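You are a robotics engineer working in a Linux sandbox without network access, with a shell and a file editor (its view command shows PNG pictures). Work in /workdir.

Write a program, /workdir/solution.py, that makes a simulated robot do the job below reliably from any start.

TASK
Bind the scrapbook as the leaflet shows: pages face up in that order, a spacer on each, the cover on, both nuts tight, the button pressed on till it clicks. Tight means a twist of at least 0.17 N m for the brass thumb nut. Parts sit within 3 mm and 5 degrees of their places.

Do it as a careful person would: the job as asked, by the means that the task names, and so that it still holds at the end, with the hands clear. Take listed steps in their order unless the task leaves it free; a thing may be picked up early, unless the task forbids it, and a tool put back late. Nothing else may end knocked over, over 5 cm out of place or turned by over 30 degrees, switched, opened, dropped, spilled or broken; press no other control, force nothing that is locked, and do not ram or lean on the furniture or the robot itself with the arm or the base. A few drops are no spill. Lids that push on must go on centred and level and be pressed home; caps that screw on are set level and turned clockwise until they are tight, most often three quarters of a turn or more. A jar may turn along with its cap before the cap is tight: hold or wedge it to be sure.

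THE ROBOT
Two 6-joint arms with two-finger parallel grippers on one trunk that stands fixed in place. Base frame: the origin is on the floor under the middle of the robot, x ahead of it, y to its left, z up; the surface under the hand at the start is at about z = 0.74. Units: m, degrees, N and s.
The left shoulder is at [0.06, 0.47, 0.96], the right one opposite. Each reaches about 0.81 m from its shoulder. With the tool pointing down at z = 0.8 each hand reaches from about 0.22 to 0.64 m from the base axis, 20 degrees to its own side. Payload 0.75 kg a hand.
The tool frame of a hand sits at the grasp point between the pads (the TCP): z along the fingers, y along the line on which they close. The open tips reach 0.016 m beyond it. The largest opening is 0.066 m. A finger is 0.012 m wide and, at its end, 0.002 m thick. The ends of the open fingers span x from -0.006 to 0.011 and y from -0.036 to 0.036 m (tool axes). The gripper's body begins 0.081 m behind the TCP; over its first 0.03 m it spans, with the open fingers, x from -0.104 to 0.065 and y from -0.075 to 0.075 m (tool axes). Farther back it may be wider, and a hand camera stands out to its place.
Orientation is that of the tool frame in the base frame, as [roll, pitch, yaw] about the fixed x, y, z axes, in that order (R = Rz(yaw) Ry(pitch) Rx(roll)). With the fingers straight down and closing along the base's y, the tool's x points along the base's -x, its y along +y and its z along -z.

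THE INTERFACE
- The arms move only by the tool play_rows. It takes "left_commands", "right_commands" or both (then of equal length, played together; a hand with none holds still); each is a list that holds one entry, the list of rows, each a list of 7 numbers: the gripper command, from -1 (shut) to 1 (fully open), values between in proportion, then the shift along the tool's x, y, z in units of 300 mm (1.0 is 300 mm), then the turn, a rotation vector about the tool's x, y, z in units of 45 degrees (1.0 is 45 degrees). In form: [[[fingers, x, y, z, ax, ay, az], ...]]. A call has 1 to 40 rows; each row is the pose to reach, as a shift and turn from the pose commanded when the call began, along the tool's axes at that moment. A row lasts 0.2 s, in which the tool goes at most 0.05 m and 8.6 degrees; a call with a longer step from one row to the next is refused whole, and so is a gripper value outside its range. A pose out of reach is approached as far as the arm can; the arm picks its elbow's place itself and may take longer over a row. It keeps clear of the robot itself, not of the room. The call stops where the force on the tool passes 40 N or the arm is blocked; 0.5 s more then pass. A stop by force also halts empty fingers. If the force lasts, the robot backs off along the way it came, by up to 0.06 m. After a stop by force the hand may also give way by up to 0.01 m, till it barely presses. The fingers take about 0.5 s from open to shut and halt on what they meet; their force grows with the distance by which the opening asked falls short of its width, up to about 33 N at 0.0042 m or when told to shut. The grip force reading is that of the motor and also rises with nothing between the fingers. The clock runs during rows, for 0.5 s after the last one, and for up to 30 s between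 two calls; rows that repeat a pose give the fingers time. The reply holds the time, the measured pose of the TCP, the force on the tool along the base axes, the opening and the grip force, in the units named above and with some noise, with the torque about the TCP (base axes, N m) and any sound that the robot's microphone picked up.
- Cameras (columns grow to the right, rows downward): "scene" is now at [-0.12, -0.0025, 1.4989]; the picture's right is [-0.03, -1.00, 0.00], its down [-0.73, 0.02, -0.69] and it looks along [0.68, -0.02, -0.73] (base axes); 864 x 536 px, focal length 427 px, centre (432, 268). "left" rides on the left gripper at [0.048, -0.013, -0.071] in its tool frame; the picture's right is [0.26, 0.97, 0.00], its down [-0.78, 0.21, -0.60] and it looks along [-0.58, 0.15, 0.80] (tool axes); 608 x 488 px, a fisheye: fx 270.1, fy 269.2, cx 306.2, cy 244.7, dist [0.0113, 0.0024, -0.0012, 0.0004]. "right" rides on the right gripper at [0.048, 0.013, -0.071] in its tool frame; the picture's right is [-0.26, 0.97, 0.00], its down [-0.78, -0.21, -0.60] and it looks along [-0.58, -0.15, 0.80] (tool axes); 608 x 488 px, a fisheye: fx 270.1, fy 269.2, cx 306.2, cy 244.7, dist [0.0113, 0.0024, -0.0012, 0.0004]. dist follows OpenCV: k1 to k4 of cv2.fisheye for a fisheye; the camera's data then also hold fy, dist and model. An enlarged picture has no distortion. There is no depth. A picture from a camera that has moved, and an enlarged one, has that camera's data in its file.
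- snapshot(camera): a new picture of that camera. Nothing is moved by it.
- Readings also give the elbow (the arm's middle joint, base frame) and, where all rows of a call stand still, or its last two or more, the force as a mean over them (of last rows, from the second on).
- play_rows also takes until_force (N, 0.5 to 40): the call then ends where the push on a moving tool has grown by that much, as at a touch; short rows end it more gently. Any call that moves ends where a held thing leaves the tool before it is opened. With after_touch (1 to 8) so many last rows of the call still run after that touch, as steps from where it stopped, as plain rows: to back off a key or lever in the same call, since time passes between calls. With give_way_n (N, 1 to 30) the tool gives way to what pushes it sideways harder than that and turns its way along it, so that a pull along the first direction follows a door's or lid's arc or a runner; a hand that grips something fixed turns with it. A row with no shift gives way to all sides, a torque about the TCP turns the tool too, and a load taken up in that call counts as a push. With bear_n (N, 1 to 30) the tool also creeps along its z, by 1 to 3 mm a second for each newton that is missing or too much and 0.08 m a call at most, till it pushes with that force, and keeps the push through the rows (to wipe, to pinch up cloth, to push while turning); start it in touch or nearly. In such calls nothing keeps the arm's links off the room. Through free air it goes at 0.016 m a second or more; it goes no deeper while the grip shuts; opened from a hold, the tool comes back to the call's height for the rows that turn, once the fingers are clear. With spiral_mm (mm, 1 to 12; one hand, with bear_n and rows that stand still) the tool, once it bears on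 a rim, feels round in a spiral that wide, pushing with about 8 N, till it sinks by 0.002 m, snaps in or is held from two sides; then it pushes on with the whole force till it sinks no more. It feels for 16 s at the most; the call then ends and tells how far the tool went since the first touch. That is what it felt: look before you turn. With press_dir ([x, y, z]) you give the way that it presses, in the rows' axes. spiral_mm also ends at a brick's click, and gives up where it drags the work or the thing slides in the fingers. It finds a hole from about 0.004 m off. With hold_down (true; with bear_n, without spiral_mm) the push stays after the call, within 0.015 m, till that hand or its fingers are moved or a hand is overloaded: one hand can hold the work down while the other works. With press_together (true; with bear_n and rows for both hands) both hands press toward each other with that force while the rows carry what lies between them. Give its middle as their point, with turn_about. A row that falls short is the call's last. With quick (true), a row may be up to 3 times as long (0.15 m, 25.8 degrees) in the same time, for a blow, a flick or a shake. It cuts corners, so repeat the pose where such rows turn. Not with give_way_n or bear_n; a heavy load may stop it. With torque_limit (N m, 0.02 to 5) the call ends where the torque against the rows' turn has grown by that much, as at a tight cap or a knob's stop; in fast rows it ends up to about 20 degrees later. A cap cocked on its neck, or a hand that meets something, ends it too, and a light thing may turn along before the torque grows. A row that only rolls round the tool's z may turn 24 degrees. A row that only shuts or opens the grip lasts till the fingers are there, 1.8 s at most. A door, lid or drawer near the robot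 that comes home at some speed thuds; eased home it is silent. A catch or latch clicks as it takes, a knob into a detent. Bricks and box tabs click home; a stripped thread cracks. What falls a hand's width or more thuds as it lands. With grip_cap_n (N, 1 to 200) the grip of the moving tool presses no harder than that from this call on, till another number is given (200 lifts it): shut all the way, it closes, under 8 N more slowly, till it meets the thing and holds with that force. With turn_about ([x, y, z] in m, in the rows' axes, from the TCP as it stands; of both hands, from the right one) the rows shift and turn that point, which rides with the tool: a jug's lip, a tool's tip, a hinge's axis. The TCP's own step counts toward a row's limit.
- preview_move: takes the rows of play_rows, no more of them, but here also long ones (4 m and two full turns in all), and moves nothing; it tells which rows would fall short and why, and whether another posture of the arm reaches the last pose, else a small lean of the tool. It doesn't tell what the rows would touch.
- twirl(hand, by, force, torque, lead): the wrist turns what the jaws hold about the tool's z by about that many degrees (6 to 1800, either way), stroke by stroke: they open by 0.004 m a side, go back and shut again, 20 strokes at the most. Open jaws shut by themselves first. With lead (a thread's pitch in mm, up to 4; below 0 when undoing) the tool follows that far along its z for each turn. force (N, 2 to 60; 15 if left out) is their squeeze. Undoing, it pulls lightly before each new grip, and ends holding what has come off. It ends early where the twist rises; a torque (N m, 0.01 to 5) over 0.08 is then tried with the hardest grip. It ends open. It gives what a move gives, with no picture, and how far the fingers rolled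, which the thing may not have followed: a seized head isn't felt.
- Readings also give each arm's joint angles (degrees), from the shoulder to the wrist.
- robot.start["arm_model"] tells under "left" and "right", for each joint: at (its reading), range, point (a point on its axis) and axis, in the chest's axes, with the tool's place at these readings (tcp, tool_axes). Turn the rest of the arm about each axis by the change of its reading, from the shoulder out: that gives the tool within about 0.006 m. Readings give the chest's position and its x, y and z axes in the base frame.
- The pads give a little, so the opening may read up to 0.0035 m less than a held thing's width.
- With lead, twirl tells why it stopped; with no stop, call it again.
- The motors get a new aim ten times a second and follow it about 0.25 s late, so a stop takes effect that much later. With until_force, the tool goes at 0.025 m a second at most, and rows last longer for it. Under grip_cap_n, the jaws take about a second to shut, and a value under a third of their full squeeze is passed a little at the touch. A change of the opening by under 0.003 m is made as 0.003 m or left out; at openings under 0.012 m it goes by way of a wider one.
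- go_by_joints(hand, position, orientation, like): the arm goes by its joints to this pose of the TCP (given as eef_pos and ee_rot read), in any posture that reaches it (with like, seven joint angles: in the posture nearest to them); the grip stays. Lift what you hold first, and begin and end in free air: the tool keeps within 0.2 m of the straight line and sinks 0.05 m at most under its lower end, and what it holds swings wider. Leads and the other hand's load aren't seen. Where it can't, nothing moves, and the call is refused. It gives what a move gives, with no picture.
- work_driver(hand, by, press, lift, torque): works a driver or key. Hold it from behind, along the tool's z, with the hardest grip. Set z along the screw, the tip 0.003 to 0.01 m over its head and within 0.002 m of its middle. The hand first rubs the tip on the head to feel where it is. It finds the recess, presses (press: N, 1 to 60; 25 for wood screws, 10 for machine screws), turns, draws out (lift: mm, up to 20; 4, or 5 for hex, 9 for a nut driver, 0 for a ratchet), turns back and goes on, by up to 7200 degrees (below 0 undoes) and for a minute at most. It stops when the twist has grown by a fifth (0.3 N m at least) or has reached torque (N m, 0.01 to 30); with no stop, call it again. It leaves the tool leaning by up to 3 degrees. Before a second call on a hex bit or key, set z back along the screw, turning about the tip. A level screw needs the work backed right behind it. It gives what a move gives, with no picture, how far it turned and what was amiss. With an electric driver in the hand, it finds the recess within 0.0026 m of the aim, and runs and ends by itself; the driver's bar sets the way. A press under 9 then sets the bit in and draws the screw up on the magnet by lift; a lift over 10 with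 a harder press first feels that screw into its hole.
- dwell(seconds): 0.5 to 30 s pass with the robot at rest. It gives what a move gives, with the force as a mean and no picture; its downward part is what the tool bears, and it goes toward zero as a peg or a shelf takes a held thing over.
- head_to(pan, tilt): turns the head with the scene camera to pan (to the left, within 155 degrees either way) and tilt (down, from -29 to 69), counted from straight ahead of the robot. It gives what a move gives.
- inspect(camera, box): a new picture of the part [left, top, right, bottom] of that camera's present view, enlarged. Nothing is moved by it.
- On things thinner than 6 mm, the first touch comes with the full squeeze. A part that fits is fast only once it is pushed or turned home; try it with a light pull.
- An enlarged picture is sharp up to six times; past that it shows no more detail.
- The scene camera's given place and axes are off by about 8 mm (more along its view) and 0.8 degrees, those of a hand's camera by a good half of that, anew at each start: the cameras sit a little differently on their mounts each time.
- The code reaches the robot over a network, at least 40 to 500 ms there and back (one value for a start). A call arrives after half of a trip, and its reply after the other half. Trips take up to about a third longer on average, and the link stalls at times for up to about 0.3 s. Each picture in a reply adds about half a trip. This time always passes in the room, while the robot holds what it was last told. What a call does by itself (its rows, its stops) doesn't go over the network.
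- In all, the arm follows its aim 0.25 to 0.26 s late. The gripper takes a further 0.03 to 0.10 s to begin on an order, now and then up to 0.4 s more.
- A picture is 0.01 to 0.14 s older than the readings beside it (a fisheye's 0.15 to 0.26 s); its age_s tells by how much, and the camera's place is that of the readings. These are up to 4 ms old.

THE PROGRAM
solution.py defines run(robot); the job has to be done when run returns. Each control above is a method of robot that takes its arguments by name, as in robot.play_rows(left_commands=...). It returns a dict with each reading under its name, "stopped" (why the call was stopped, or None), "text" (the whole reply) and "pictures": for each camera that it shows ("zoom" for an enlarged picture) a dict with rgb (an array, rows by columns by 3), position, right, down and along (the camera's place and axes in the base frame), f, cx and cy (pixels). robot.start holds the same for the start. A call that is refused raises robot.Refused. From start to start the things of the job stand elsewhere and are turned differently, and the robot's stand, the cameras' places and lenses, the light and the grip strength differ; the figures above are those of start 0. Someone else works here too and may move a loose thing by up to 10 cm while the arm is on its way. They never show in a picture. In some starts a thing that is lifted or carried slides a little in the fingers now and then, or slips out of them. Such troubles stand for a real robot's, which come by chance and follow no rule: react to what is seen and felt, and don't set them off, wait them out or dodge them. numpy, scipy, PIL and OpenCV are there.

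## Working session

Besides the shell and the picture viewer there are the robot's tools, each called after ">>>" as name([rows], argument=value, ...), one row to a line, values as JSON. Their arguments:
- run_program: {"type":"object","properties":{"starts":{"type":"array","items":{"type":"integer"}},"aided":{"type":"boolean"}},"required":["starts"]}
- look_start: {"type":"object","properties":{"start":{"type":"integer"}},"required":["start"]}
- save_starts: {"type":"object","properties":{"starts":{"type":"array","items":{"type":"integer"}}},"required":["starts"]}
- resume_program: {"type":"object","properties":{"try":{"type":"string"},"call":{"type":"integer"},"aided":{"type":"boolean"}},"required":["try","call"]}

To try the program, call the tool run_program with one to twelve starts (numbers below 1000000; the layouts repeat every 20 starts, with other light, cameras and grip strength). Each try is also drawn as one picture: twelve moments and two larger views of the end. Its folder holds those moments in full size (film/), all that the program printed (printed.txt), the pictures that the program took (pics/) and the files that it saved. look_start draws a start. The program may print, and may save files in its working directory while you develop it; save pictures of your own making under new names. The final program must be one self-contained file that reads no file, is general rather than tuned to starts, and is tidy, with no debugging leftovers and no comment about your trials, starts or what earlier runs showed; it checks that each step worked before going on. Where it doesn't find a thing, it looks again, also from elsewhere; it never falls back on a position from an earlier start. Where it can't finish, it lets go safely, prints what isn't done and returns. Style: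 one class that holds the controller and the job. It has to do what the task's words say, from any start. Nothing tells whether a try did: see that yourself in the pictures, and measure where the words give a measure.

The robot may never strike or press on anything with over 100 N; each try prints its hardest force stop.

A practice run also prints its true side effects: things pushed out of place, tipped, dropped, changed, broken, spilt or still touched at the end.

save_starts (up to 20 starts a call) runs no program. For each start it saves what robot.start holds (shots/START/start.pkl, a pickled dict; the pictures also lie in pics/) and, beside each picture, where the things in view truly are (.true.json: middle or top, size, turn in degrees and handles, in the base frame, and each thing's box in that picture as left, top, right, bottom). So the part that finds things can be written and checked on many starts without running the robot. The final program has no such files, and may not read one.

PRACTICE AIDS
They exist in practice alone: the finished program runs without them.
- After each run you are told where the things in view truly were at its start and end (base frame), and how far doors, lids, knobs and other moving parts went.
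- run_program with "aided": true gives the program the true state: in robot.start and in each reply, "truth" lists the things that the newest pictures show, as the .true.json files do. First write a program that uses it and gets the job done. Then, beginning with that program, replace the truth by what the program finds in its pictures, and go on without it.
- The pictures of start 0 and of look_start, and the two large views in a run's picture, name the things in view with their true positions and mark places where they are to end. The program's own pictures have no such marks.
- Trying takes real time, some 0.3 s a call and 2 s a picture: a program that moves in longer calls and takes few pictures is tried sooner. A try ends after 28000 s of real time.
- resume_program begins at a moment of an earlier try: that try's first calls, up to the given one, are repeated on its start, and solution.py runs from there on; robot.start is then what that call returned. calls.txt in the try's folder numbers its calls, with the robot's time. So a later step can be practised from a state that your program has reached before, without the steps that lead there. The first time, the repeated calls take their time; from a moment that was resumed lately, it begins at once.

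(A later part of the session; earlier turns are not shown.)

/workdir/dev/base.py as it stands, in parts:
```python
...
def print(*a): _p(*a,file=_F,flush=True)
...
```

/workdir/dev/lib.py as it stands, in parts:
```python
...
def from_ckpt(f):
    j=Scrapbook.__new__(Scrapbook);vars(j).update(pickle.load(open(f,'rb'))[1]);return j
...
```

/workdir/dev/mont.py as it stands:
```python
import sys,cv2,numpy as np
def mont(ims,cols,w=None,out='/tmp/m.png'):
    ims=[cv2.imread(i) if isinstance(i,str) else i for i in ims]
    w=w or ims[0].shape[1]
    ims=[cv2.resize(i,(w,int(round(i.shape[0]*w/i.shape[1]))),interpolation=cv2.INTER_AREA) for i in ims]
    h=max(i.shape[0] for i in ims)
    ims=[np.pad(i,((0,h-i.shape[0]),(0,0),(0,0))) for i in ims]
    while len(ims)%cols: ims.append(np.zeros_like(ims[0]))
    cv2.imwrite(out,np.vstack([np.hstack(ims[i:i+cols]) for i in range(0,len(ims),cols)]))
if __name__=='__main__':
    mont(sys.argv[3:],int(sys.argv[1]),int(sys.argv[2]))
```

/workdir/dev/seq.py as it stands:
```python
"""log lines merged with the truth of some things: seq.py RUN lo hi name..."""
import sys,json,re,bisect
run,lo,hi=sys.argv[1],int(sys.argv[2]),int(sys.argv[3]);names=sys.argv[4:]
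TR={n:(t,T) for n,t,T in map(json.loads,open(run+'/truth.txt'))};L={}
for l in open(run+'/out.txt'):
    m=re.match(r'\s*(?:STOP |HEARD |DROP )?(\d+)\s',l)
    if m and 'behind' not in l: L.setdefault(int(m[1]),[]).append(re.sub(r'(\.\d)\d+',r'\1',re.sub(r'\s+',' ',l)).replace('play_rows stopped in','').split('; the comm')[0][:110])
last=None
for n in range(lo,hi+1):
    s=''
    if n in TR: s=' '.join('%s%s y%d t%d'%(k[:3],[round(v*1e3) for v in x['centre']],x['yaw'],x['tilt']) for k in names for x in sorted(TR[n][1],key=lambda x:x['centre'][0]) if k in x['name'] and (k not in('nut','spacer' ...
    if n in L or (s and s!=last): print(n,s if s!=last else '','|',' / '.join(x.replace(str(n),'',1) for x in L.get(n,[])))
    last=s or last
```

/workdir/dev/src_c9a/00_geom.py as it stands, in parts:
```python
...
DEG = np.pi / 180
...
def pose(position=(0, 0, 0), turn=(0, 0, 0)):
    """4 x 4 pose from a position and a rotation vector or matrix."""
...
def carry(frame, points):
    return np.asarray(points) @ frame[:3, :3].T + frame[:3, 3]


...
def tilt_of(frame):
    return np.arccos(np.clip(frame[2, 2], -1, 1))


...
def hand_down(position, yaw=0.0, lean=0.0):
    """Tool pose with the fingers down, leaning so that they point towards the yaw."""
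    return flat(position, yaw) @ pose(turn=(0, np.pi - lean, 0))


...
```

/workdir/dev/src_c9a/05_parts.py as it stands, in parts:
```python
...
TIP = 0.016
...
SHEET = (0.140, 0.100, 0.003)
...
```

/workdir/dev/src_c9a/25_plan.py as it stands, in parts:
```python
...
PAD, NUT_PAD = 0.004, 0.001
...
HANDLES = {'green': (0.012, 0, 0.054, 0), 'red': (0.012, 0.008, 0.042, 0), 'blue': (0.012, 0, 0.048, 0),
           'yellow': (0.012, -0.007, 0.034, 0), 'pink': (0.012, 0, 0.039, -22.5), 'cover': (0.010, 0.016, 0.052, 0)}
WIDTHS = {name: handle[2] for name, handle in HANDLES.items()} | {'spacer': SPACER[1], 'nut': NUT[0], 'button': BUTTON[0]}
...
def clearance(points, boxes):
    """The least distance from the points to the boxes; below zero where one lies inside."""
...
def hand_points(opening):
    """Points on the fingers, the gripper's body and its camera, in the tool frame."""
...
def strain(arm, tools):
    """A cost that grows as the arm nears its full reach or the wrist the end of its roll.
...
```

```bash
cd /workdir; python3 dev/seq.py runs/038_start101 150 212 "back cover" spacer | cut -c1-230; echo; python3 dev/seq.py runs/038_start103 290 500 "back cover" spacer blue yellow | cut -c1-260 | head -90
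```

```text
150 bac[510, 170, 788] y-90 t0 |  LOST green [521.7 142. 859.2] 
153  |  survey t 299 [459.7 156.6] -1.1 gr0 re1 bl1 ye1 pi1 co1 sp5 nu2 bu1 
155  |  sight green sh 0.9 n 140 at [518.9 155.4 758.2] d [-1. 0.3 0.1] [-0.4 -0.3 -0.3] 
157  |  sight green sh 0.9 n 137 at [518.9 155.6 758.3] d [-0.9 0.4 0.3] [-0.3 -0.4 -0.3]  /  choose spacer [3.7 2.9 0.2 inf inf 0.2 inf inf 0.1 2.3 2.2 inf 0.1 0. inf] 
161  |  sight spacer sh 0.9 n 112 at [354.3 227.8 755.4] d [0.4 0.5 0.4] [ 0.2 -0.4 -0. ] 
165  |  lowered l miss [ 0.6 0.2 -0.5] [-0.2 0.1 0.3] F [-1. 0. 2.] gap 28.1 D 359 
168 bac[510, 170, 788] y-90 t0 spa[506, 230, 871] y89 t1 | 
169  |  held spacer sh 0.9 n 87 at [516. 214.9 871.4] d [-0.1 0.1 0.4] [-0.1 -0. -0.3] 
170 bac[510, 170, 788] y-90 t0 spa[508, 231, 829] y89 t0 | DROP  row 1 of 9  /  settled l miss [1.1 0.3 0.3] [ 0.1 -0.3 0.3] F [ 1. -0. 3.] gap 0.0 D 509 
171  |  LOST spacer [507.6 215. 852.2] 
172 spa[508, 231, 829] y89 t0 | 
174  |  survey t 355 [459.7 156.6] -1.1 gr0 re1 bl1 ye1 pi1 co1 sp5 nu2 bu1  /  choose spacer [3.7 2.9 0.2 inf inf 0.2 inf inf 0.1 0.1 0. inf 6.6 6.5 inf] 
175 bac[510, 170, 788] y-90 t0 spa[508, 231, 829] y89 t0 | 
179  |  sight spacer sh 0.9 n 108 at [351.3 115.9 755.3] d [0.5 0.3 0.3] [-0.1 -0. -0. ] 
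183  |  lowered l miss [ 1.2 -0.6 0.6] [-0.2 -0.2 0.2] F [-1. 2. 2.] gap 34.0 D 448 
186 bac[510, 170, 788] y-90 t0 spa[508, 231, 829] y89 t0 spa[512, 229, 871] y90 t0 | 
187  |  held spacer sh 0.9 n 80 at [521.5 214.5 871.5] d [0.3 0.1 1.1] [ 0.1 0. -0.1] 
188 bac[510, 170, 788] y-90 t0 spa[508, 230, 829] y89 t0 spa[510, 228, 837] y90 t0 | 
189 bac[510, 170, 788] y-90 t0 spa[508, 231, 829] y89 t0 spa[510, 230, 837] y90 t0 |  settled l miss [ 0.4 -0.2 1.1] [-0. -0.4 -0.5] F [ 1. -0. 4.] gap 18.9 D 523 
190 bac[510, 170, 788] y-90 t0 spa[508, 231, 829] y89 t0 spa[511, 230, 837] y90 t0 | 
191  |  held spacer sh 0.9 n 85 at [520.8 215.3 837.9] d [0. 0. 0.1] [ 0. -0. 0.] 
192 bac[510, 170, 788] y-90 t0 spa[508, 230, 829] y89 t0 spa[511, 230, 837] y90 t0 | 
193 bac[510, 170, 788] y-90 t0 spa[510, 231, 825] y90 t0 |  at tips l miss [ 0.9 -0.4 -5.6] [-0. -0.4 -0.5] F [ 2. -1. 2.] gap 18.9 D 521 
194 bac[510, 170, 788] y-90 t0 spa[510, 230, 821] y90 t0 | 
195 bac[510, 170, 788] y-90 t0 spa[510, 230, 819] y90 t0 |  threaded l miss [ 1.2 -0.5 -0.2] [-0.1 -0.4 -0.4] F [ 2. -0. 3.] gap 18.9 D 520 
196  |  held spacer sh 0.8 n 75 at [520.1 215.6 820.3] d [ 0.1 -0. 0.1] [-0.1 0.1 -0. ] 
197 bac[510, 170, 788] y-90 t0 spa[510, 230, 805] y90 t0 | 
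198 bac[510, 170, 788] y-90 t0 spa[510, 230, 789] y90 t0 | 
199 bac[510, 170, 788] y-90 t0 | 
201 bac[511, 170, 788] y-90 t0 |  seated l miss [-0.8 0.8 -7.4] [ 0.2 -0.2 -0.5] F [-9. 6. 19.] gap 18.9 D 516 
202 bac[511, 171, 788] y-90 t0 | 
205  |  sight spacer sh 0.9 n 106 at [522.4 216. 769.6] d [1.3 0.8 7.5] [ 0.2 -0.5 -0.5] 
207  |  sight spacer sh 0.9 n 108 at [521.4 215.7 771. ] d [0.3 0.6 8.9] [ 0.2 0.4 -0.5] 
210  |  survey t 411 [459.7 156.6] -1.1 gr0 re1 bl1 ye1 pi1 co1 sp3 nu2 bu1  /  choose red [0.8 0. inf] 

290 bac[506, 167, 788] y-90 t0 blu[372, 502, 763] y-89 t0 yel[522, -25, 763] y-90 t0 |  sight blue sh 1.0 n 109 at [382.8 495.5 761.3] d [ 0.5 1.2 -0.5] [0.1 0.1 0.2] 
294  |  lowered l miss [0.3 1.3 0.4] [0.6 0.1 0.2] F [1. 0. 2.] gap 61.9 D 315 
295 bac[506, 167, 788] y-90 t0 blu[372, 501, 763] y-89 t0 yel[522, -25, 763] y-90 t0 | 
296 bac[506, 167, 788] y-90 t0 blu[365, 501, 784] y-90 t2 yel[522, -25, 763] y-90 t0 | 
297 bac[506, 167, 788] y-90 t0 blu[503, 177, 806] y-89 t28 yel[522, -25, 763] y-90 t0 | DROP  row 16 of 24  /  LOST blue [515.3 150.2 890.9] 
298 blu[503, 177, 806] y-89 t28 yel[522, -25, 763] y-90 t0 | 
301  |  survey t 535 [454.5 158.9] 0.1 gr0 re0 bl1 ye1 pi1 co1 sp3 nu2 bu1  /  choose blue [1.6 1.4 inf] 
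302 bac[506, 167, 788] y-90 t0 blu[503, 177, 806] y-89 t28 yel[522, -25, 763] y-90 t0 | 
307  |  sight blue sh 0.9 n 119 at [512.1 169.5 804.2] d [-0.2 -0.2 -0.2] [ 0.2 -0.1 0.2] 
312  |  lowered l miss [0.4 0.6 1.2] [ 0.3 -0.3 0.4] F [ 2. -1. 2.] gap 61.9 D 548 
313 bac[506, 167, 788] y-90 t0 blu[503, 176, 805] y-89 t28 yel[522, -25, 763] y-90 t0 | 
314 bac[506, 167, 788] y-90 t0 blu[499, 181, 817] y-90 t29 yel[522, -25, 763] y-90 t0 | 
315 bac[506, 167, 788] y-90 t0 blu[504, 169, 863] y-90 t1 yel[522, -25, 763] y-90 t0 | 
316  |  held blue sh 0.9 n 106 at [512.6 160.5 861.2] d [0.1 0.2 1. ] [-0.2 -0.1 -0.1] 
317 bac[506, 167, 788] y-90 t0 blu[504, 168, 839] y-90 t0 yel[522, -25, 763] y-90 t0 | 
318 bac[506, 167, 788] y-90 t0 blu[506, 167, 840] y-90 t0 yel[522, -25, 763] y-90 t0 |  settled l miss [-0.2 0.2 0.2] [ 0.1 -0. 0.2] F [ 1. -0. 3.] gap 46.8 D 495 
319 bac[506, 167, 788] y-90 t0 blu[505, 167, 840] y-90 t0 yel[522, -25, 763] y-90 t0 | 
320  |  held blue sh 0.9 n 108 at [514.4 158.7 837.4] d [0. 0.1 0. ] [-0.1 -0. -0.1] 
321 bac[506, 167, 788] y-90 t0 blu[505, 167, 834] y-90 t0 yel[522, -25, 763] y-90 t0 | 
322 bac[506, 167, 788] y-90 t0 blu[505, 167, 832] y-90 t0 yel[522, -25, 763] y-90 t0 |  at tips l miss [ 0.2 0.2 -11.2] [ 0.2 -0.1 0.2] F [1. 0. 3.] gap 46.8 D 494 
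323 bac[506, 167, 788] y-90 t0 blu[505, 167, 828] y-90 t0 yel[522, -25, 763] y-90 t0 | 
324 bac[506, 167, 788] y-90 t0 blu[505, 167, 822] y-90 t0 yel[522, -25, 763] y-90 t0 | 
325 bac[506, 167, 788] y-90 t0 blu[505, 167, 821] y-90 t0 yel[522, -25, 763] y-90 t0 |  threaded l miss [ 0. 0.4 -0.1] [ 0.2 -0.1 0.2] F [-0. -0. 2.] gap 46.8 D 493 
326  |  held blue sh 0.8 n 105 at [514.4 158.6 819.1] d [-0. 0.1 0.1] [-0.1 0.1 -0.1] 
327 bac[506, 167, 788] y-90 t0 blu[506, 167, 808] y-90 t0 yel[522, -25, 763] y-90 t0 | 
328 bac[506, 167, 788] y-90 t0 blu[506, 166, 792] y-90 t0 yel[522, -25, 763] y-90 t0 | 
329 bac[506, 167, 788] y-90 t0 blu[506, 167, 784] y-90 t0 yel[522, -25, 763] y-90 t0 | 
331 bac[506, 167, 788] y-90 t0 blu[506, 167, 783] y-90 t0 yel[522, -25, 763] y-90 t0 |  seated l miss [-0.1 0.5 0.4] [ 0.2 -0.2 0.2] F [-1. 1. 2.] gap 46.8 D 490 
332 bac[506, 167, 788] y-90 t0 blu[505, 167, 782] y-90 t0 yel[522, -25, 763] y-90 t0 | 
333 bac[506, 167, 788] y-90 t0 blu[505, 168, 782] y-90 t0 yel[522, -25, 763] y-90 t0 | 
335  |  sight blue sh 0.9 n 136 at [513.6 159.7 779.4] d [-1. 0.9 -0.3] [ 0.1 0.1 -0.9]  /  choose spacer [inf inf 0.2 3.5 2.8 0.2 inf inf 0.2] 
339  |  sight spacer sh 0.9 n 118 at [383.4 -59.8 755.5] d [-0.8 0.3 0.5] [ 0.2 0.1 -0.1] 
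343  |  lowered l miss [-1. -1. 0.2] [-1.2 0. -0.5] F [-5. 11. 4.] gap 33.9 D 566 
346 bac[506, 167, 788] y-90 t0 spa[504, 228, 869] y-90 t1 blu[505, 168, 782] y-90 t0 yel[522, -25, 763] y-90 t0 | 
347  |  held spacer sh 0.9 n 90 at [513.4 220.1 868.8] d [-0.1 0.6 -0.1] [0.1 0.1 0. ] 
348 bac[506, 167, 788] y-90 t0 spa[505, 227, 839] y-90 t0 blu[505, 168, 782] y-90 t0 yel[522, -25, 763] y-90 t0 |  settled l miss [ 0.2 0.1 -0.6] [ 0.4 -0. 0. ] F [1. 0. 3.] gap 18.8 D 434 
350  |  held spacer sh 1.0 n 91 at [514.1 218.7 839.2] d [-0.1 -0. 0.2] [0.1 0.2 0.1] 
351 bac[506, 167, 788] y-90 t0 spa[505, 227, 833] y-90 t0 blu[505, 168, 782] y-90 t0 yel[522, -25, 763] y-90 t0 | 
352 bac[506, 167, 788] y-90 t0 spa[505, 227, 832] y-90 t0 blu[505, 168, 782] y-90 t0 yel[522, -25, 763] y-90 t0 | 
353 bac[506, 167, 788] y-90 t0 spa[505, 227, 829] y-90 t0 blu[505, 168, 782] y-90 t0 yel[522, -25, 763] y-90 t0 |  at tips l miss [ 0.2 0. -10.1] [ 0.3 -0.1 -0. ] F [-0. -1. 3.] gap 18.8 D 432 
354 bac[506, 167, 788] y-90 t0 spa[505, 227, 784] y-90 t0 blu[505, 168, 782] y-90 t0 yel[522, -25, 763] y-90 t0 | DROP  row 0 of 8  /  threaded l miss [ 0.9 0.7 -3.7] [ 0.3 -0.3 -0. ] F [-1. 1. 2.] gap 0.0 D 431  /  LOST spacer [511.1 217.8 838.9] 
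355 spa[505, 227, 784] y-90 t0 blu[505, 168, 782] y-90 t0 yel[522, -25, 763] y-90 t0 | 
358  |  survey t 632 [454.5 158.8] 0.1 gr0 re0 bl0 ye1 pi1 co1 sp3 nu2 bu1  /  choose spacer [inf inf 0.2 inf inf 0.2 inf inf inf]  /  choose spacer [inf 0.2]  /  choose spacer [inf 0.2]  /  hop spacer right [ 385.2 -114.7 755. ] [334.8 -11.4 755. ] 
359 bac[506, 167, 788] y-90 t0 spa[505, 227, 784] y-90 t0 blu[505, 168, 782] y-90 t0 yel[522, -25, 763] y-90 t0 | 
365  |  sight spacer sh 0.9 n 110 at [ 385. -114.6 755.4] d [-0.2 0.1 0.3] [-0.1 -0. -0.1] 
369  |  lowered r miss [-0. -0. -0.2] [ 0.1 0.1 -0.2] F [0. 1. 2.] gap 33.9 D 490 
372 bac[506, 167, 788] y-90 t0 spa[323, -5, 817] y1 t0 spa[505, 227, 784] y-90 t0 blu[505, 168, 782] y-90 t0 yel[522, -25, 763] y-90 t0 | 
373  |  held spacer sh 0.9 n 74 at [330.9 -12.7 817.2] d [-0. 0. 0.3] [ 0.1 -0. 0.2] 
374 bac[506, 167, 788] y-90 t0 spa[505, 227, 784] y-90 t0 blu[505, 168, 782] y-90 t0 yel[522, -25, 763] y-90 t0 | 
375 bac[506, 167, 788] y-90 t0 spa[326, -4, 782] y1 t0 spa[505, 227, 784] y-90 t0 blu[505, 168, 782] y-90 t0 yel[522, -25, 763] y-90 t0 | 
376 bac[506, 167, 788] y-90 t0 spa[505, 227, 784] y-90 t0 blu[505, 168, 782] y-90 t0 yel[522, -25, 763] y-90 t0 | 
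378  |  laid r miss [0.8 1.2 0.1] [ 0.5 -0.4 -0.1] F [-2. -3. 3.] gap 18.8 D 545 
380  |  choose spacer [inf inf 0.2 inf inf inf 0.3 0.2 0.1] 
381 spa[505, 227, 784] y-90 t0 blu[505, 168, 782] y-90 t0 yel[522, -25, 763] y-90 t0 | 
382 bac[506, 167, 788] y-90 t0 spa[505, 227, 784] y-90 t0 blu[505, 168, 782] y-90 t0 yel[522, -25, 763] y-90 t0 | 
386  |  sight spacer sh 1.0 n 112 at [333.9 -12.9 755.3] d [-0.9 -1.5 0.3] [-0.2 0.1 0.2] 
391  |  lowered l miss [-0.4 -0.5 0.1] [-0.5 -0.1 0.3] F [-4. 8. 3.] gap 33.9 D 548 
394 bac[506, 167, 788] y-90 t0 spa[504, 225, 874] y90 t1 spa[505, 227, 784] y-90 t0 blu[505, 168, 782] y-90 t0 yel[522, -25, 763] y-90 t0 | 
395  |  held spacer sh 0.9 n 80 at [513.4 216.9 874. ] d [0.1 0.2 0.8] [ 0.1 -0. -0.1] 
396 bac[506, 167, 788] y-90 t0 spa[505, 227, 784] y-90 t0 spa[505, 225, 839] y90 t1 blu[505, 168, 782] y-90 t0 yel[522, -25, 763] y-90 t0 | 
397 bac[506, 167, 788] y-90 t0 spa[504, 228, 836] y90 t0 spa[505, 227, 784] y-90 t0 blu[505, 168, 782] y-90 t0 yel[522, -25, 763] y-90 t0 | 
398 bac[506, 167, 788] y-90 t0 spa[505, 227, 784] y-90 t0 spa[506, 227, 841] y90 t0 blu[505, 168, 782] y-90 t0 yel[522, -25, 763] y-90 t0 | 
399 bac[506, 167, 788] y-90 t0 spa[505, 227, 784] y-90 t0 spa[505, 228, 838] y90 t0 blu[505, 168, 782] y-90 t0 yel[522, -25, 763] y-90 t0 |  settled l miss [ 0.5 -0.4 0.7] [ 0.1 -0.3 0.2] F [ 1. -0. 2.] gap 18.8 D 518 
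401  |  held spacer sh 0.9 n 80 at [514. 219.2 837.9] d [-0.1 -0. 0.1] [-0. 0. -0.1] 
402 bac[506, 167, 788] y-90 t0 spa[505, 227, 784] y-90 t0 spa[505, 227, 833] y90 t0 blu[505, 168, 782] y-90 t0 yel[522, -25, 763] y-90 t0 | 
403 bac[506, 167, 788] y-90 t0 spa[505, 227, 784] y-90 t0 spa[505, 227, 831] y90 t0 blu[505, 168, 782] y-90 t0 yel[522, -25, 763] y-90 t0 | 
404 bac[506, 167, 788] y-90 t0 spa[504, 227, 828] y90 t0 spa[505, 227, 784] y-90 t0 blu[505, 168, 782] y-90 t0 yel[522, -25, 763] y-90 t0 |  at tips l miss [ 1. -0. -9.] [ 0. -0.4 0.3] F [-3. 2. 3.] gap 18.8 D 516 
405 bac[506, 167, 788] y-90 t0 spa[505, 227, 784] y-90 t0 spa[505, 227, 825] y90 t0 blu[505, 168, 782] y-90 t0 yel[522, -25, 763] y-90 t0 | 
406 bac[506, 167, 788] y-90 t0 spa[505, 227, 784] y-90 t0 spa[506, 226, 821] y90 t0 blu[505, 168, 782] y-90 t0 yel[522, -25, 763] y-90 t0 | 
407 bac[506, 167, 788] y-90 t0 spa[505, 227, 784] y-90 t0 spa[506, 226, 819] y90 t0 blu[505, 168, 782] y-90 t0 yel[522, -25, 763] y-90 t0 |  threaded l miss [-0.7 0.9 -0.1] [ 0.1 -0.1 0.3] F [ 1. -1. 3.] gap 18.8 D 516 
408  |  held spacer sh 0.9 n 83 at [515.3 217.9 819.9] d [0. 0. 0.1] [-0. 0. 0.] 
409 bac[506, 167, 788] y-90 t0 spa[505, 227, 784] y-90 t0 spa[506, 226, 804] y90 t0 blu[505, 168, 782] y-90 t0 yel[522, -25, 763] y-90 t0 | 
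410 bac[506, 167, 788] y-90 t0 spa[505, 227, 783] y-90 t0 spa[506, 226, 792] y90 t0 blu[505, 168, 782] y-90 t0 yel[522, -25, 763] y-90 t0 | 
411 bac[506, 167, 788] y-90 t0 spa[505, 227, 783] y-90 t0 spa[507, 226, 791] y90 t0 blu[505, 168, 782] y-90 t0 yel[522, -25, 763] y-90 t0 | 
412 bac[506, 167, 788] y-90 t0 spa[506, 227, 783] y-90 t0 spa[507, 226, 791] y90 t0 blu[505, 168, 782] y-90 t0 yel[522, -25, 763] y-90 t0 |  seated l miss [-2. 1.2 -6.3] [0.2 0.2 0.1] F [-7. 4. 22.] gap 18.8 D 513 
413 bac[506, 167, 788] y-90 t0 spa[505, 227, 784] y-89 t0 spa[507, 226, 792] y90 t0 blu[505, 168, 782] y-90 t0 yel[522, -25, 763] y-90 t0 | 
416  |  sight spacer sh 0.9 n 103 at [516.6 218.1 790.6] d [ 2.1 -0.7 6.9] [-0. -0.7 -0.1] 
418  |  sight spacer sh 0.9 n 111 at [516.6 217.8 790.9] d [ 2. -1. 7.2] [ 0.1 -0.4 -0.1] 
419 spa[505, 227, 784] y-89 t0 spa[507, 226, 792] y90 t0 blu[505, 168, 782] y-90 t0 yel[522, -25, 763] y-90 t0 | 
422  |  survey t 748 [454.5 158.7] 0.1 gr0 re0 bl0 ye1 pi1 co1 sp2 nu2 bu1  /  choose yellow [inf inf 3.8]  /  choose yellow [inf 3.8]  /  choose yellow [inf 3.8]  /  hop yellow right [530.2 -33.9 762. ] [344.7 48.5 754. ] 
423 bac[506, 167, 788] y-90 t0 spa[505, 227, 784] y-89 t0 spa[507, 226, 792] y90 t0 blu[505, 168, 782] y-90 t0 yel[522, -25, 763] y-90 t0 | 
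426  |  sight yellow sh 0.9 n 146 at [530.3 -33.7 761.1] d [ 0.1 0.2 -0.9] [-0.3 -0.1 -0.1] 
430  |  lowered r miss [1. 1.4 0.1] [ 0.5 -0.9 0.1] F [-7. -7. 3.] gap 47.9 D 569 
431 bac[506, 167, 788] y-90 t0 spa[505, 227, 784] y-89 t0 spa[507, 226, 792] y90 t0 blu[505, 168, 782] y-90 t0 yel[523, -25, 764] y-90 t0 | 
432 bac[506, 167, 788] y-90 t0 spa[505, 227, 784] y-89 t0 spa[507, 226, 792] y90 t0 blu[505, 168, 782] y-90 t0 yel[520, -29, 771] y-90 t2 | 
433 bac[506, 167, 788] y-90 t0 spa[505, 227, 784] y-89 t0 spa[507, 226, 792] y90 t0 blu[505, 168, 782] y-90 t0 yel[333, 59, 820] y-89 t0 | 
434  |  held yellow sh 1.0 n 114 at [341.4 50.9 818. ] d [0. 0.2 0.2] [0.1 0.1 0.2] 
435 bac[506, 167, 788] y-90 t0 spa[505, 227, 784] y-89 t0 spa[507, 226, 792] y90 t0 blu[505, 168, 782] y-90 t0 yel[336, 55, 782] y-90 t0 | 
436 bac[506, 167, 788] y-90 t0 spa[505, 227, 784] y-89 t0 spa[507, 226, 792] y90 t0 blu[505, 168, 782] y-90 t0 yel[336, 56, 769] y-90 t1 | 
437 bac[506, 167, 788] y-90 t0 spa[505, 227, 784] y-89 t0 spa[507, 226, 792] y90 t0 blu[505, 168, 782] y-90 t0 yel[335, 57, 765] y-89 t13 | 
```

```bash
cd /workdir; for r in runs/03[4-6]_*; do echo "$r: $(tail -1 $r/out.txt | cut -c1-110) | nat: $(grep -E 'LOST' $r/out.txt | awk '{print $3}' | tr '\n' ' ') | slid: $(grep -E 'SLID' $r/out.txt | awk '{print $3}' | tr '\n' ' ')"; done; for r in runs/038_*; do echo "$r: lost $(grep -E 'LOST' $r/out.txt | awk '{print $3}' | tr '\n' ' ') | inj $(grep -E 'will drop' $r/out.txt | awk '{print $3}' | tr '\n' ' ')"; done
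```

```text
runs/034_start60: ['not fitted: 1 red page, 1 blue page, 1 yellow page, 1 pink page, 1 cover, 4 spacer, 2 nut, 1 button'] | nat:  | slid: 
runs/034_start61: ['not fitted: 1 red page, 1 blue page, 1 yellow page, 1 pink page, 1 cover, 4 spacer, 2 nut, 1 button'] | nat: green  | slid: 
runs/034_start65: ['not fitted: 1 red page, 1 blue page, 1 yellow page, 1 pink page, 1 cover, 4 spacer, 2 nut, 1 button'] | nat:  | slid: 
runs/034_start69: ['not fitted: 1 red page, 1 blue page, 1 yellow page, 1 pink page, 1 cover, 4 spacer, 2 nut, 1 button'] | nat:  | slid: 
runs/034_start75: ['not fitted: 1 red page, 1 blue page, 1 yellow page, 1 pink page, 1 cover, 4 spacer, 2 nut, 1 button'] | nat:  | slid: 
runs/034_start77: ['not fitted: 1 red page, 1 blue page, 1 yellow page, 1 pink page, 1 cover, 4 spacer, 2 nut, 1 button'] | nat:  | slid: 
runs/035_start62: [] | nat:  | slid: 
runs/035_start63: [] | nat:  | slid: button 
runs/035_start64: [] | nat:  | slid: button 
runs/035_start66: [] | nat: cover  | slid: pink button 
runs/035_start67: ['the blue page could not be picked up', 'not fitted: 1 blue page, 1 yellow page, 1 pink page, 1 cover, 3 spac | nat: blue  | slid: 
runs/035_start68: [] | nat: cover  | slid: 
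runs/035_start70: [] | nat:  | slid: 
runs/035_start72: [] | nat:  | slid: 
runs/035_start73: ['the cover is not to be seen', 'not fitted: 1 cover, 2 nut, 1 button'] | nat: cover nut  | slid: 
runs/035_start74: [] | nat:  | slid: spacer 
runs/035_start78: [] | nat: red  | slid: button 
runs/035_start80: [] | nat: yellow  | slid: red cover button 
runs/036_start81: [] | nat:  | slid: yellow pink 
runs/036_start84: [] | nat:  | slid: spacer 
runs/036_start85: ['not fitted: 1 blue page, 1 yellow page, 1 pink page, 1 cover, 3 spacer, 2 nut, 1 button'] | nat:  | slid: 
runs/036_start86: ['not fitted: 1 red page, 1 blue page, 1 yellow page, 1 pink page, 1 cover, 4 spacer, 2 nut, 1 button'] | nat:  | slid: 
runs/036_start87: [] | nat:  | slid: button 
runs/036_start88: ['not fitted: 1 blue page, 1 yellow page, 1 pink page, 1 cover, 3 spacer, 2 nut, 1 button'] | nat:  | slid: 
runs/036_start89: [] | nat:  | slid: 
runs/036_start91: ['not fitted: 1 blue page, 1 yellow page, 1 pink page, 1 cover, 3 spacer, 2 nut, 1 button'] | nat:  | slid: 
runs/036_start95: ['not fitted: 1 blue page, 1 yellow page, 1 pink page, 1 cover, 3 spacer, 2 nut, 1 button'] | nat:  | slid: spacer spacer 
runs/036_start96: ['the pink page could not be picked up', 'not fitted: 1 pink page, 1 cover, 1 spacer, 2 nut, 1 button'] | nat: blue pink  | slid: yellow 
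runs/036_start97: ['the pink page could not be picked up', 'not fitted: 1 pink page, 1 cover, 1 spacer, 2 nut, 1 button'] | nat: pink  | slid: spacer 
runs/036_start99: ['not fitted: 1 blue page, 1 yellow page, 1 pink page, 1 cover, 3 spacer, 2 nut, 1 button'] | nat:  | slid: 
runs/038_start100: lost spacer pink nut  | inj spacer pink nut 
runs/038_start101: lost green spacer red yellow  | inj green spacer yellow 
runs/038_start102: lost green pink cover nut nut  | inj green pink cover nut nut 
runs/038_start103: lost blue spacer  | inj blue spacer 
runs/038_start104: lost green spacer yellow  | inj green spacer yellow 
runs/038_start106: lost red blue yellow pink  | inj red blue yellow pink nut 
runs/038_start107: lost green pink button  | inj green pink button 
runs/038_start108: lost green red  | inj green 
runs/038_start111: lost green yellow pink nut nut nut  | inj green pink nut 
runs/038_start112: lost red blue pink cover button  | inj red blue pink cover button 
runs/038_start113: lost green red yellow pink spacer nut  | inj green red yellow pink spacer nut button 
runs/038_start119: lost yellow cover nut  | inj yellow cover nut 
```

View /workdir/runs/038_start103/d358_survey.jpg

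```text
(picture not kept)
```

```bash
cd /workdir; python3 - <<E
import cv2,numpy as np
a=cv2.imread('runs/038_start104/d495_survey.jpg')[:, 700:1500];b=cv2.imread('runs/038_start108/d197_survey.jpg')[:,700:1500]
cv2.imwrite('/tmp/a.jpg',np.hstack([a,b]))
E
python3 dev/seq.py runs/038_start104 249 256 spacer | cut -c1-200; sed -n 193,212p runs/038_start104/out.txt | cut -c1-150; python3 dev/seq.py runs/038_start108 186 199 red "back cover" | cut -c1-220; python3 - <<E
import json
for n,t,T in map(json.loads,open('runs/038_start104/truth.txt')):
    if n in(253,254,494,495): print(n,[(x['name'],[round(v*1e3) for v in x['centre']],x['yaw'],x['tilt']) for x in T if 'spacer' in x['name'] or 'back' in x['name']])
E
```

```text
249 spa[513, 217, 834] y90 t0 | 
250  | DROP  row 4 of 12  /  settled l miss [-0. -0. 0.2] [-0. -0.4 -0.1] F [ 4. -2. 2.] gap 0.0 D 520 
251  |  LOST spacer [513.8 218.3 850.9] 
254  |  survey t 492 [449.7 158.9] 0.2 gr0 re0 bl1 ye1 pi1 co1 sp4 nu2 bu1  /  choose spacer [7.2 5.3 0.4 0.2 0. 3.5 inf inf 0.1 8.4 8.3 inf] 
wall 03:25:15
471   choose spacer [inf inf inf]
471   choose spacer [inf inf]
471   choose spacer [inf inf]
471   choose nut [ 0. inf]
471   hop nut left [418.6 225.  764. ] [328.9 418.5 764. ]
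476   sight nut sh 0.92 n 59 at [418.1 225.  764.4] d [-0.6 -0.1  0.4] [-0.2 -0.8  0. ]
481   lowered l miss [ 0.1  0.5 -0.2] [0.5 0.4 0.2]  F [ 1. -1.  3.] gap 37.8 D 428
485   held nut sh 0.87 n 39 at [327.1 416.7 827.7] d [0.2 0.1 0.8] [ 0.  -0.2  0. ]
490   laid l miss [0.6 0.5 0. ] [-0.  -0.1  0.1]  F [-0. -1.  3.] gap 22.9 D 268
492   choose spacer [inf inf inf]
492   choose spacer [inf inf]
492   choose spacer [inf inf]
495 survey t 898 [449.7 158.9] 0.2 gr0 re0 bl0 ye0 pi0 co1 sp1 nu2 bu1 
495   choose spacer [inf inf inf]
495   choose spacer [inf inf]
495   choose spacer [inf inf]
497 survey t 898 [449.7 158.9] 0.2 gr0 re0 bl0 ye0 pi0 co1 sp1 nu2 bu1 
497   choose spacer [inf inf inf]
497   choose spacer [inf inf]
186 red[510, 344, 763] y-90 t0 bac[497, 176, 788] y-90 t0 | 
189  |  lowered l miss [1.6 1.2 1.3] [ 0.4 -0.6 0.2] F [-4. 0. 3.] gap 55.7 D 483 
190 red[510, 344, 763] y-91 t0 bac[497, 176, 788] y-90 t0 | 
191 red[505, 346, 779] y-91 t1 bac[497, 176, 788] y-90 t0 | 
192 red[508, 271, 804] y-100 t49 bac[497, 176, 788] y-90 t0 |  STOP   row 11 (left hand): the held thing left the tool
193  |  LOST red [511.3 149.6 887.9] 
194 red[508, 271, 804] y-100 t49 | 
197  |  survey t 366 [441.9 161.7] -0.6 gr0 re1 bl1 ye1 pi1 co1 sp4 nu2 bu1  /  choose red [inf inf inf]  /  choose red [inf inf]  /  choose red [inf inf] 
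253 [('spacer strip', [350, 28, 755], -123.0, 0), ('spacer strip', [514, 217, 762], -90.0, 0), ('spacer strip', [412, -112, 755], -114.0, 0), ('spacer strip', [383, -170, 755], -87.0, 0), ('spacer strip', [514, 247, 757], -89.0, 168)]
254 [('spacer strip', [350, 28, 755], -123.0, 0), ('spacer strip', [514, 217, 762], -90.0, 0), ('spacer strip', [412, -112, 755], -114.0, 0), ('spacer strip', [383, -170, 755], -87.0, 0), ('spacer strip', [514, 247, 757], -89.0, 168)]
494 [('spacer strip', [513, 218, 773], -90.0, 0), ('spacer strip', [514, 217, 762], -90.0, 0), ('spacer strip', [513, 217, 783], -90.0, 0), ('spacer strip', [513, 217, 794], 90.0, 0), ('spacer strip', [514, 247, 757], -89.0, 168)]
495 [('spacer strip', [513, 218, 773], -90.0, 0), ('spacer strip', [514, 217, 762], -90.0, 0), ('spacer strip', [513, 217, 783], -90.0, 0), ('spacer strip', [513, 217, 794], 90.0, 0), ('spacer strip', [514, 247, 757], -89.0, 168)]
```

View /tmp/a.jpg

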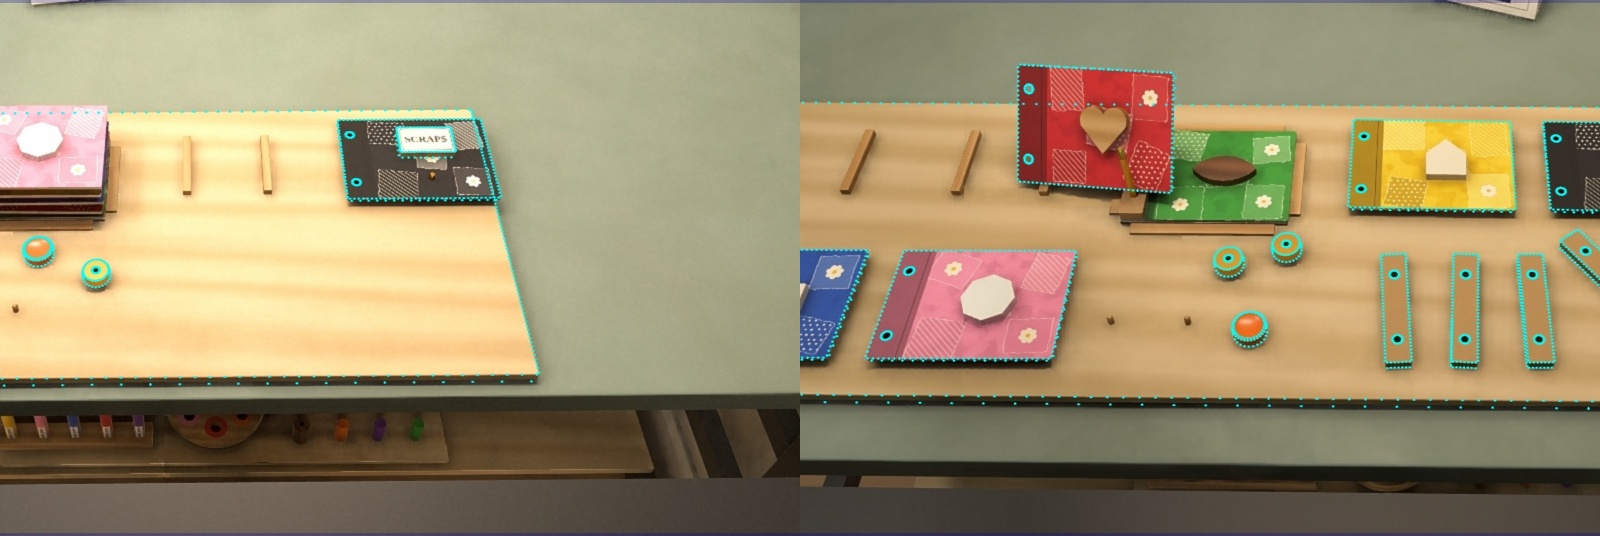

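```bash
cd /workdir; cat dev/v24.py; cat dev/dl.py; cat dev/lib.py; cat dev/ed.py; cat dev/mk.py
```

```text
"""planner on the dropped sheets"""
exec(open('/workdir/dev/dl.py').read())
A=[a for a in pickle.load(open('/tmp/sheets.pkl','rb')) if a]
for f,at in A:
    d=pickle.load(open(f,'rb'));j=Scrapbook.__new__(Scrapbook);vars(j).update(d['state']);k=d['kind'];j.face=j.stack-.008;at=levelled(at)
    if tilt_of(at)<.02 and at[2,3]<.765: continue
    j.parts={k:[at]};seats=[j.book@pose((0,0,j.stack+.003))]
    G=[best_grasp(a,k,at,j.boxes(but=at),s) for a,s in((j.left,seats),(j.left,()),(j.right,()))]
    print(f[14:-4],'%-6s'%k,(at[:3,3]*1e3).round(),'n',at[:3,2],'cost',np.array([g.cost for g in G]),[('%.0f'%(stretch(g.arm,at@g.grip)*1e3),np.round((posture_for(g.arm,at@g.grip)/DEG)[3:]).tolist()) for g in G if g.cost<np.inf][:1])
exec(open('/workdir/dev/lib.py').read())
def load_drop(f):
    d=pickle.load(open(f,'rb'))
    for v in d['views'].values(): v.rgb=v.rgb.astype(np.float32);v.colour=v.rgb@CONTRAST
    v=d['views']['scene'];v.clear[:]=0;v.clear[3:-3,3:-3]=1
    return d
def crop(v,c,r=.14,size=400,items=()):
    p=project(v,np.array([c,np.add(c,(0,r,0))]));R=np.linalg.norm(p[1]-p[0]);b=[p[0][0]-R,p[0][1]-R*.8,p[0][0]+R,p[0][1]+R*.8]
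    im=draw(v,items,size/(2*R),b);return cv2.resize(im,(size,int(size*.8)))
def sheet(ims,cols,f='/tmp/m.png'):
    while len(ims)%cols: ims.append(np.zeros_like(ims[0]))
    cv2.imwrite(f,np.vstack([np.hstack(ims[i:i+cols]) for i in range(0,len(ims),cols)]))
def label(im,t): cv2.putText(im,t,(4,16),0,.55,(255,255,255),3);cv2.putText(im,t,(4,16),0,.55,(0,0,0),1);return im
import glob,pickle,sys,time
sys.path.insert(0,'/workdir/dev')
exec(compile(''.join(open(f).read() for f in sorted(glob.glob('/workdir/src/*.py'))),'src','exec'))
from mont import mont
np.set_printoptions(precision=2,suppress=True,linewidth=170)
def draw(view,items,scale=1,box=None,mask=False):
    im=np.ascontiguousarray(view.rgb[...,::-1].astype(np.uint8))
    if mask: im[view.clear==0]=im[view.clear==0]//2+np.array([90,0,0],np.uint8)
    x0,y0=0,0
    if box is not None: x0,y0=max(0,int(box[0])),max(0,int(box[1]));im=im[y0:int(box[3]),x0:int(box[2])]
    im=cv2.resize(im,None,fx=scale,fy=scale,interpolation=cv2.INTER_CUBIC)
    for m,at in items:
        p,n=visible_edges(view,m,at)
        if len(p)==0: continue
        for u in (project(view,carry(at,p))-(x0,y0)+.5)*scale-.5: cv2.circle(im,tuple(np.rint(u*16).astype(int).tolist()),14,(255,255,0),-1,cv2.LINE_AA,4)
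    return im
def truth_of(tr,name): return [t for t in tr if name in t['name']]
def mosaic(pics):
    f=pics[0]['f'];ox=[-p['cx'] for p in pics];oy=[-p['cy'] for p in pics];x0,y0=min(ox),min(oy)
    W=int(max(o-x0+p['rgb'].shape[1] for o,p in zip(ox,pics)))+1;H=int(max(o-y0+p['rgb'].shape[0] for o,p in zip(oy,pics)))+1
    c=np.zeros((H,W,3),np.uint8)
    for p,a,b in zip(pics,ox,oy):
        a,b=round(a-x0),round(b-y0);c[b:b+p['rgb'].shape[0],a:a+p['rgb'].shape[1]]=p['rgb']
    return new_view(dict(pics[0],cx=-x0,cy=-y0),camera_pose(pics[0]),c)
import json
def pic(run,n,cam='zoom'):
    d=json.load(open(f'{run}/pics/{n:03d}_{cam}.json'));d['rgb']=cv2.imread(f'{run}/pics/{n:03d}_{cam}.png')[...,::-1];return d
def from_ckpt(f):
    j=Scrapbook.__new__(Scrapbook);vars(j).update(pickle.load(open(f,'rb'))[1]);return j
def old_view(arm,run,n,gap=.066):
    p=pic(run,n,arm.hand);t=camera_pose(p)@inverse(arm.mount)
    q=posture_for(arm,t);q=solve(arm,t,q);v=new_view(p,true_camera(arm,q));hide_fingers(v,true_tool(arm,q),gap);return v,true_tool(arm,q)
def pic_no(run,n):
    """picture number of the snapshot/inspect call n"""
    import os,re
    calls=[l.split() for l in open(run+'/calls.txt') if re.match(r'\d+ ',l)]
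    shots=[int(c[0]) for c in calls if c[3] in('snapshot','inspect')]
    files=sorted({int(f.split('_')[0]) for f in os.listdir(run+'/pics')}-{0})
    return dict(zip(shots,files)).get(n),len(shots),len(files)
"""usage in a script: from ed import *; sub('15',old,new); cut('40',start,end,new)"""
import glob
def _p(k): return glob.glob(f'/workdir/src/{k}*.py')[0] if len(k)==2 else k
def sub(k,old,new,n=1):
    p=_p(k);s=open(p).read()
    if s.count(old)<1 or (n and s.count(old)!=n): print('!! sub failed',k,s.count(old),old[:70]);return
    open(p,'w').write(s.replace(old,new))
def cut(k,start,end,new):
    p=_p(k);s=open(p).read()
    if start not in s or (end and end not in s[s.index(start):]): print('!! cut failed',k,start[:50]);return
    a=s.index(start);b=s.index(end,a) if end else len(s)
    open(p,'w').write(s[:a]+new+s[b:])
import sys,glob,pickle,zlib,base64
from types import SimpleNamespace
s=''.join(open(f).read() for f in sorted(glob.glob('/workdir/src/*.py')))
if len(sys.argv)>1:
    s+=open('/workdir/dev/hooks.py').read()
    st=None
    if len(sys.argv)>2:
        n,d=pickle.load(open(sys.argv[2],'rb'))
        if d.get('scene') is not None: d['scene'].rgb=d['scene'].colour=d['scene'].clear=None
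        st=base64.b64encode(zlib.compress(pickle.dumps((n,d)))).decode();print('resume at call',n)
    s+='STATE=%r\n'%st+open(sys.argv[1]).read()
open('/workdir/solution.py','w').write(s);compile(s,'s','exec')
```

```bash
cd /workdir; cat > dev/v26.py <<'E'
exec(open('/workdir/dev/lib.py').read())
run='runs/038_start108';j=from_ckpt(run+'/end.ckpt');k='red';at=j.parts[k][0];print(at,tilt_of(at)/DEG)
boxes=j.boxes(but=at);x,y,_,turn=HANDLES[k]
for arm in j.arms.values():
  for yaw in(90,270):
    for lean in(-45,-35,-20,-10,0,12,20,35,45):
        g=hand_down((x,y,.0015+.005*abs(np.sin(lean*DEG))),(yaw+turn)*DEG,lean*DEG)@pose((-PAD,0,-TIP));t=at@g
        P=carry(t,hand_points(WIDTHS[k]+.008));c=[clearance(P,[b]) for b in boxes]
        print(arm.hand,yaw,lean,'strain %.1f'%strain(arm,t),'z',t[:3,2],'room %.1f'%(min(c)*1e3),np.argmin(c),'own %.1f'%(1e3*clearance(P,[(at@pose((0,0,-.0015)),SHEET)])))
E
python3 dev/v26.py
```

```text
[[-0.18  0.67 -0.72  0.52]
 [-0.98 -0.04  0.2   0.25]
 [ 0.1   0.74  0.66  0.8 ]
 [ 0.    0.    0.    1.  ]] 48.58427073771488
left 90 -45 strain 0.0 z [ 0.04 -0.11 -0.99] room -2.5 6 own 1.5
left 90 -35 strain 0.0 z [ 0.21 -0.14 -0.97] room -2.3 6 own 1.5
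left 90 -20 strain inf z [ 0.45 -0.17 -0.88] room -2.8 6 own 1.5
left 90 -10 strain inf z [ 0.6  -0.19 -0.78] room -2.5 6 own 1.5
left 90 0 strain inf z [ 0.72 -0.2  -0.66] room -2.8 6 own 1.5
left 90 12 strain 0.0 z [ 0.85 -0.21 -0.49] room -2.9 6 own 1.5
left 90 20 strain 0.0 z [ 0.91 -0.2  -0.37] room -3.0 6 own 1.5
left 90 35 strain 0.0 z [ 0.97 -0.19 -0.12] room -2.8 6 own 1.5
left 90 45 strain 0.0 z [ 0.98 -0.17  0.06] room -4.2 2 own 1.5
left 270 -45 strain inf z [ 0.98 -0.17  0.06] room -43.9 1 own 1.5
left 270 -35 strain inf z [ 0.97 -0.19 -0.12] room -27.0 1 own 1.5
left 270 -20 strain inf z [ 0.91 -0.2  -0.37] room -4.3 2 own 1.5
left 270 -10 strain inf z [ 0.83 -0.21 -0.52] room -5.3 22 own 1.5
left 270 0 strain inf z [ 0.72 -0.2  -0.66] room -2.9 6 own 1.5
left 270 12 strain inf z [ 0.57 -0.19 -0.8 ] room -2.5 6 own 1.5
left 270 20 strain inf z [ 0.45 -0.17 -0.88] room -2.7 6 own 1.5
left 270 35 strain inf z [ 0.21 -0.14 -0.97] room -2.3 6 own 1.5
left 270 45 strain inf z [ 0.04 -0.11 -0.99] room -2.4 6 own 1.5
right 90 -45 strain inf z [ 0.04 -0.11 -0.99] room -2.5 6 own 1.5
right 90 -35 strain inf z [ 0.21 -0.14 -0.97] room -2.3 6 own 1.5
right 90 -20 strain inf z [ 0.45 -0.17 -0.88] room -2.8 6 own 1.5
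right 90 -10 strain inf z [ 0.6  -0.19 -0.78] room -2.5 6 own 1.5
right 90 0 strain inf z [ 0.72 -0.2  -0.66] room -2.8 6 own 1.5
right 90 12 strain inf z [ 0.85 -0.21 -0.49] room -2.9 6 own 1.5
right 90 20 strain inf z [ 0.91 -0.2  -0.37] room -3.0 6 own 1.5
right 90 35 strain inf z [ 0.97 -0.19 -0.12] room -2.8 6 own 1.5
right 90 45 strain inf z [ 0.98 -0.17  0.06] room -4.2 2 own 1.5
right 270 -45 strain inf z [ 0.98 -0.17  0.06] room -43.9 1 own 1.5
right 270 -35 strain inf z [ 0.97 -0.19 -0.12] room -27.0 1 own 1.5
right 270 -20 strain inf z [ 0.91 -0.2  -0.37] room -4.3 2 own 1.5
right 270 -10 strain inf z [ 0.83 -0.21 -0.52] room -5.3 22 own 1.5
right 270 0 strain inf z [ 0.72 -0.2  -0.66] room -2.9 6 own 1.5
right 270 12 strain inf z [ 0.57 -0.19 -0.8 ] room -2.5 6 own 1.5
right 270 20 strain inf z [ 0.45 -0.17 -0.88] room -2.7 6 own 1.5
right 270 35 strain inf z [ 0.21 -0.14 -0.97] room -2.3 6 own 1.5
right 270 45 strain inf z [ 0.04 -0.11 -0.99] room -2.4 6 own 1.5
```

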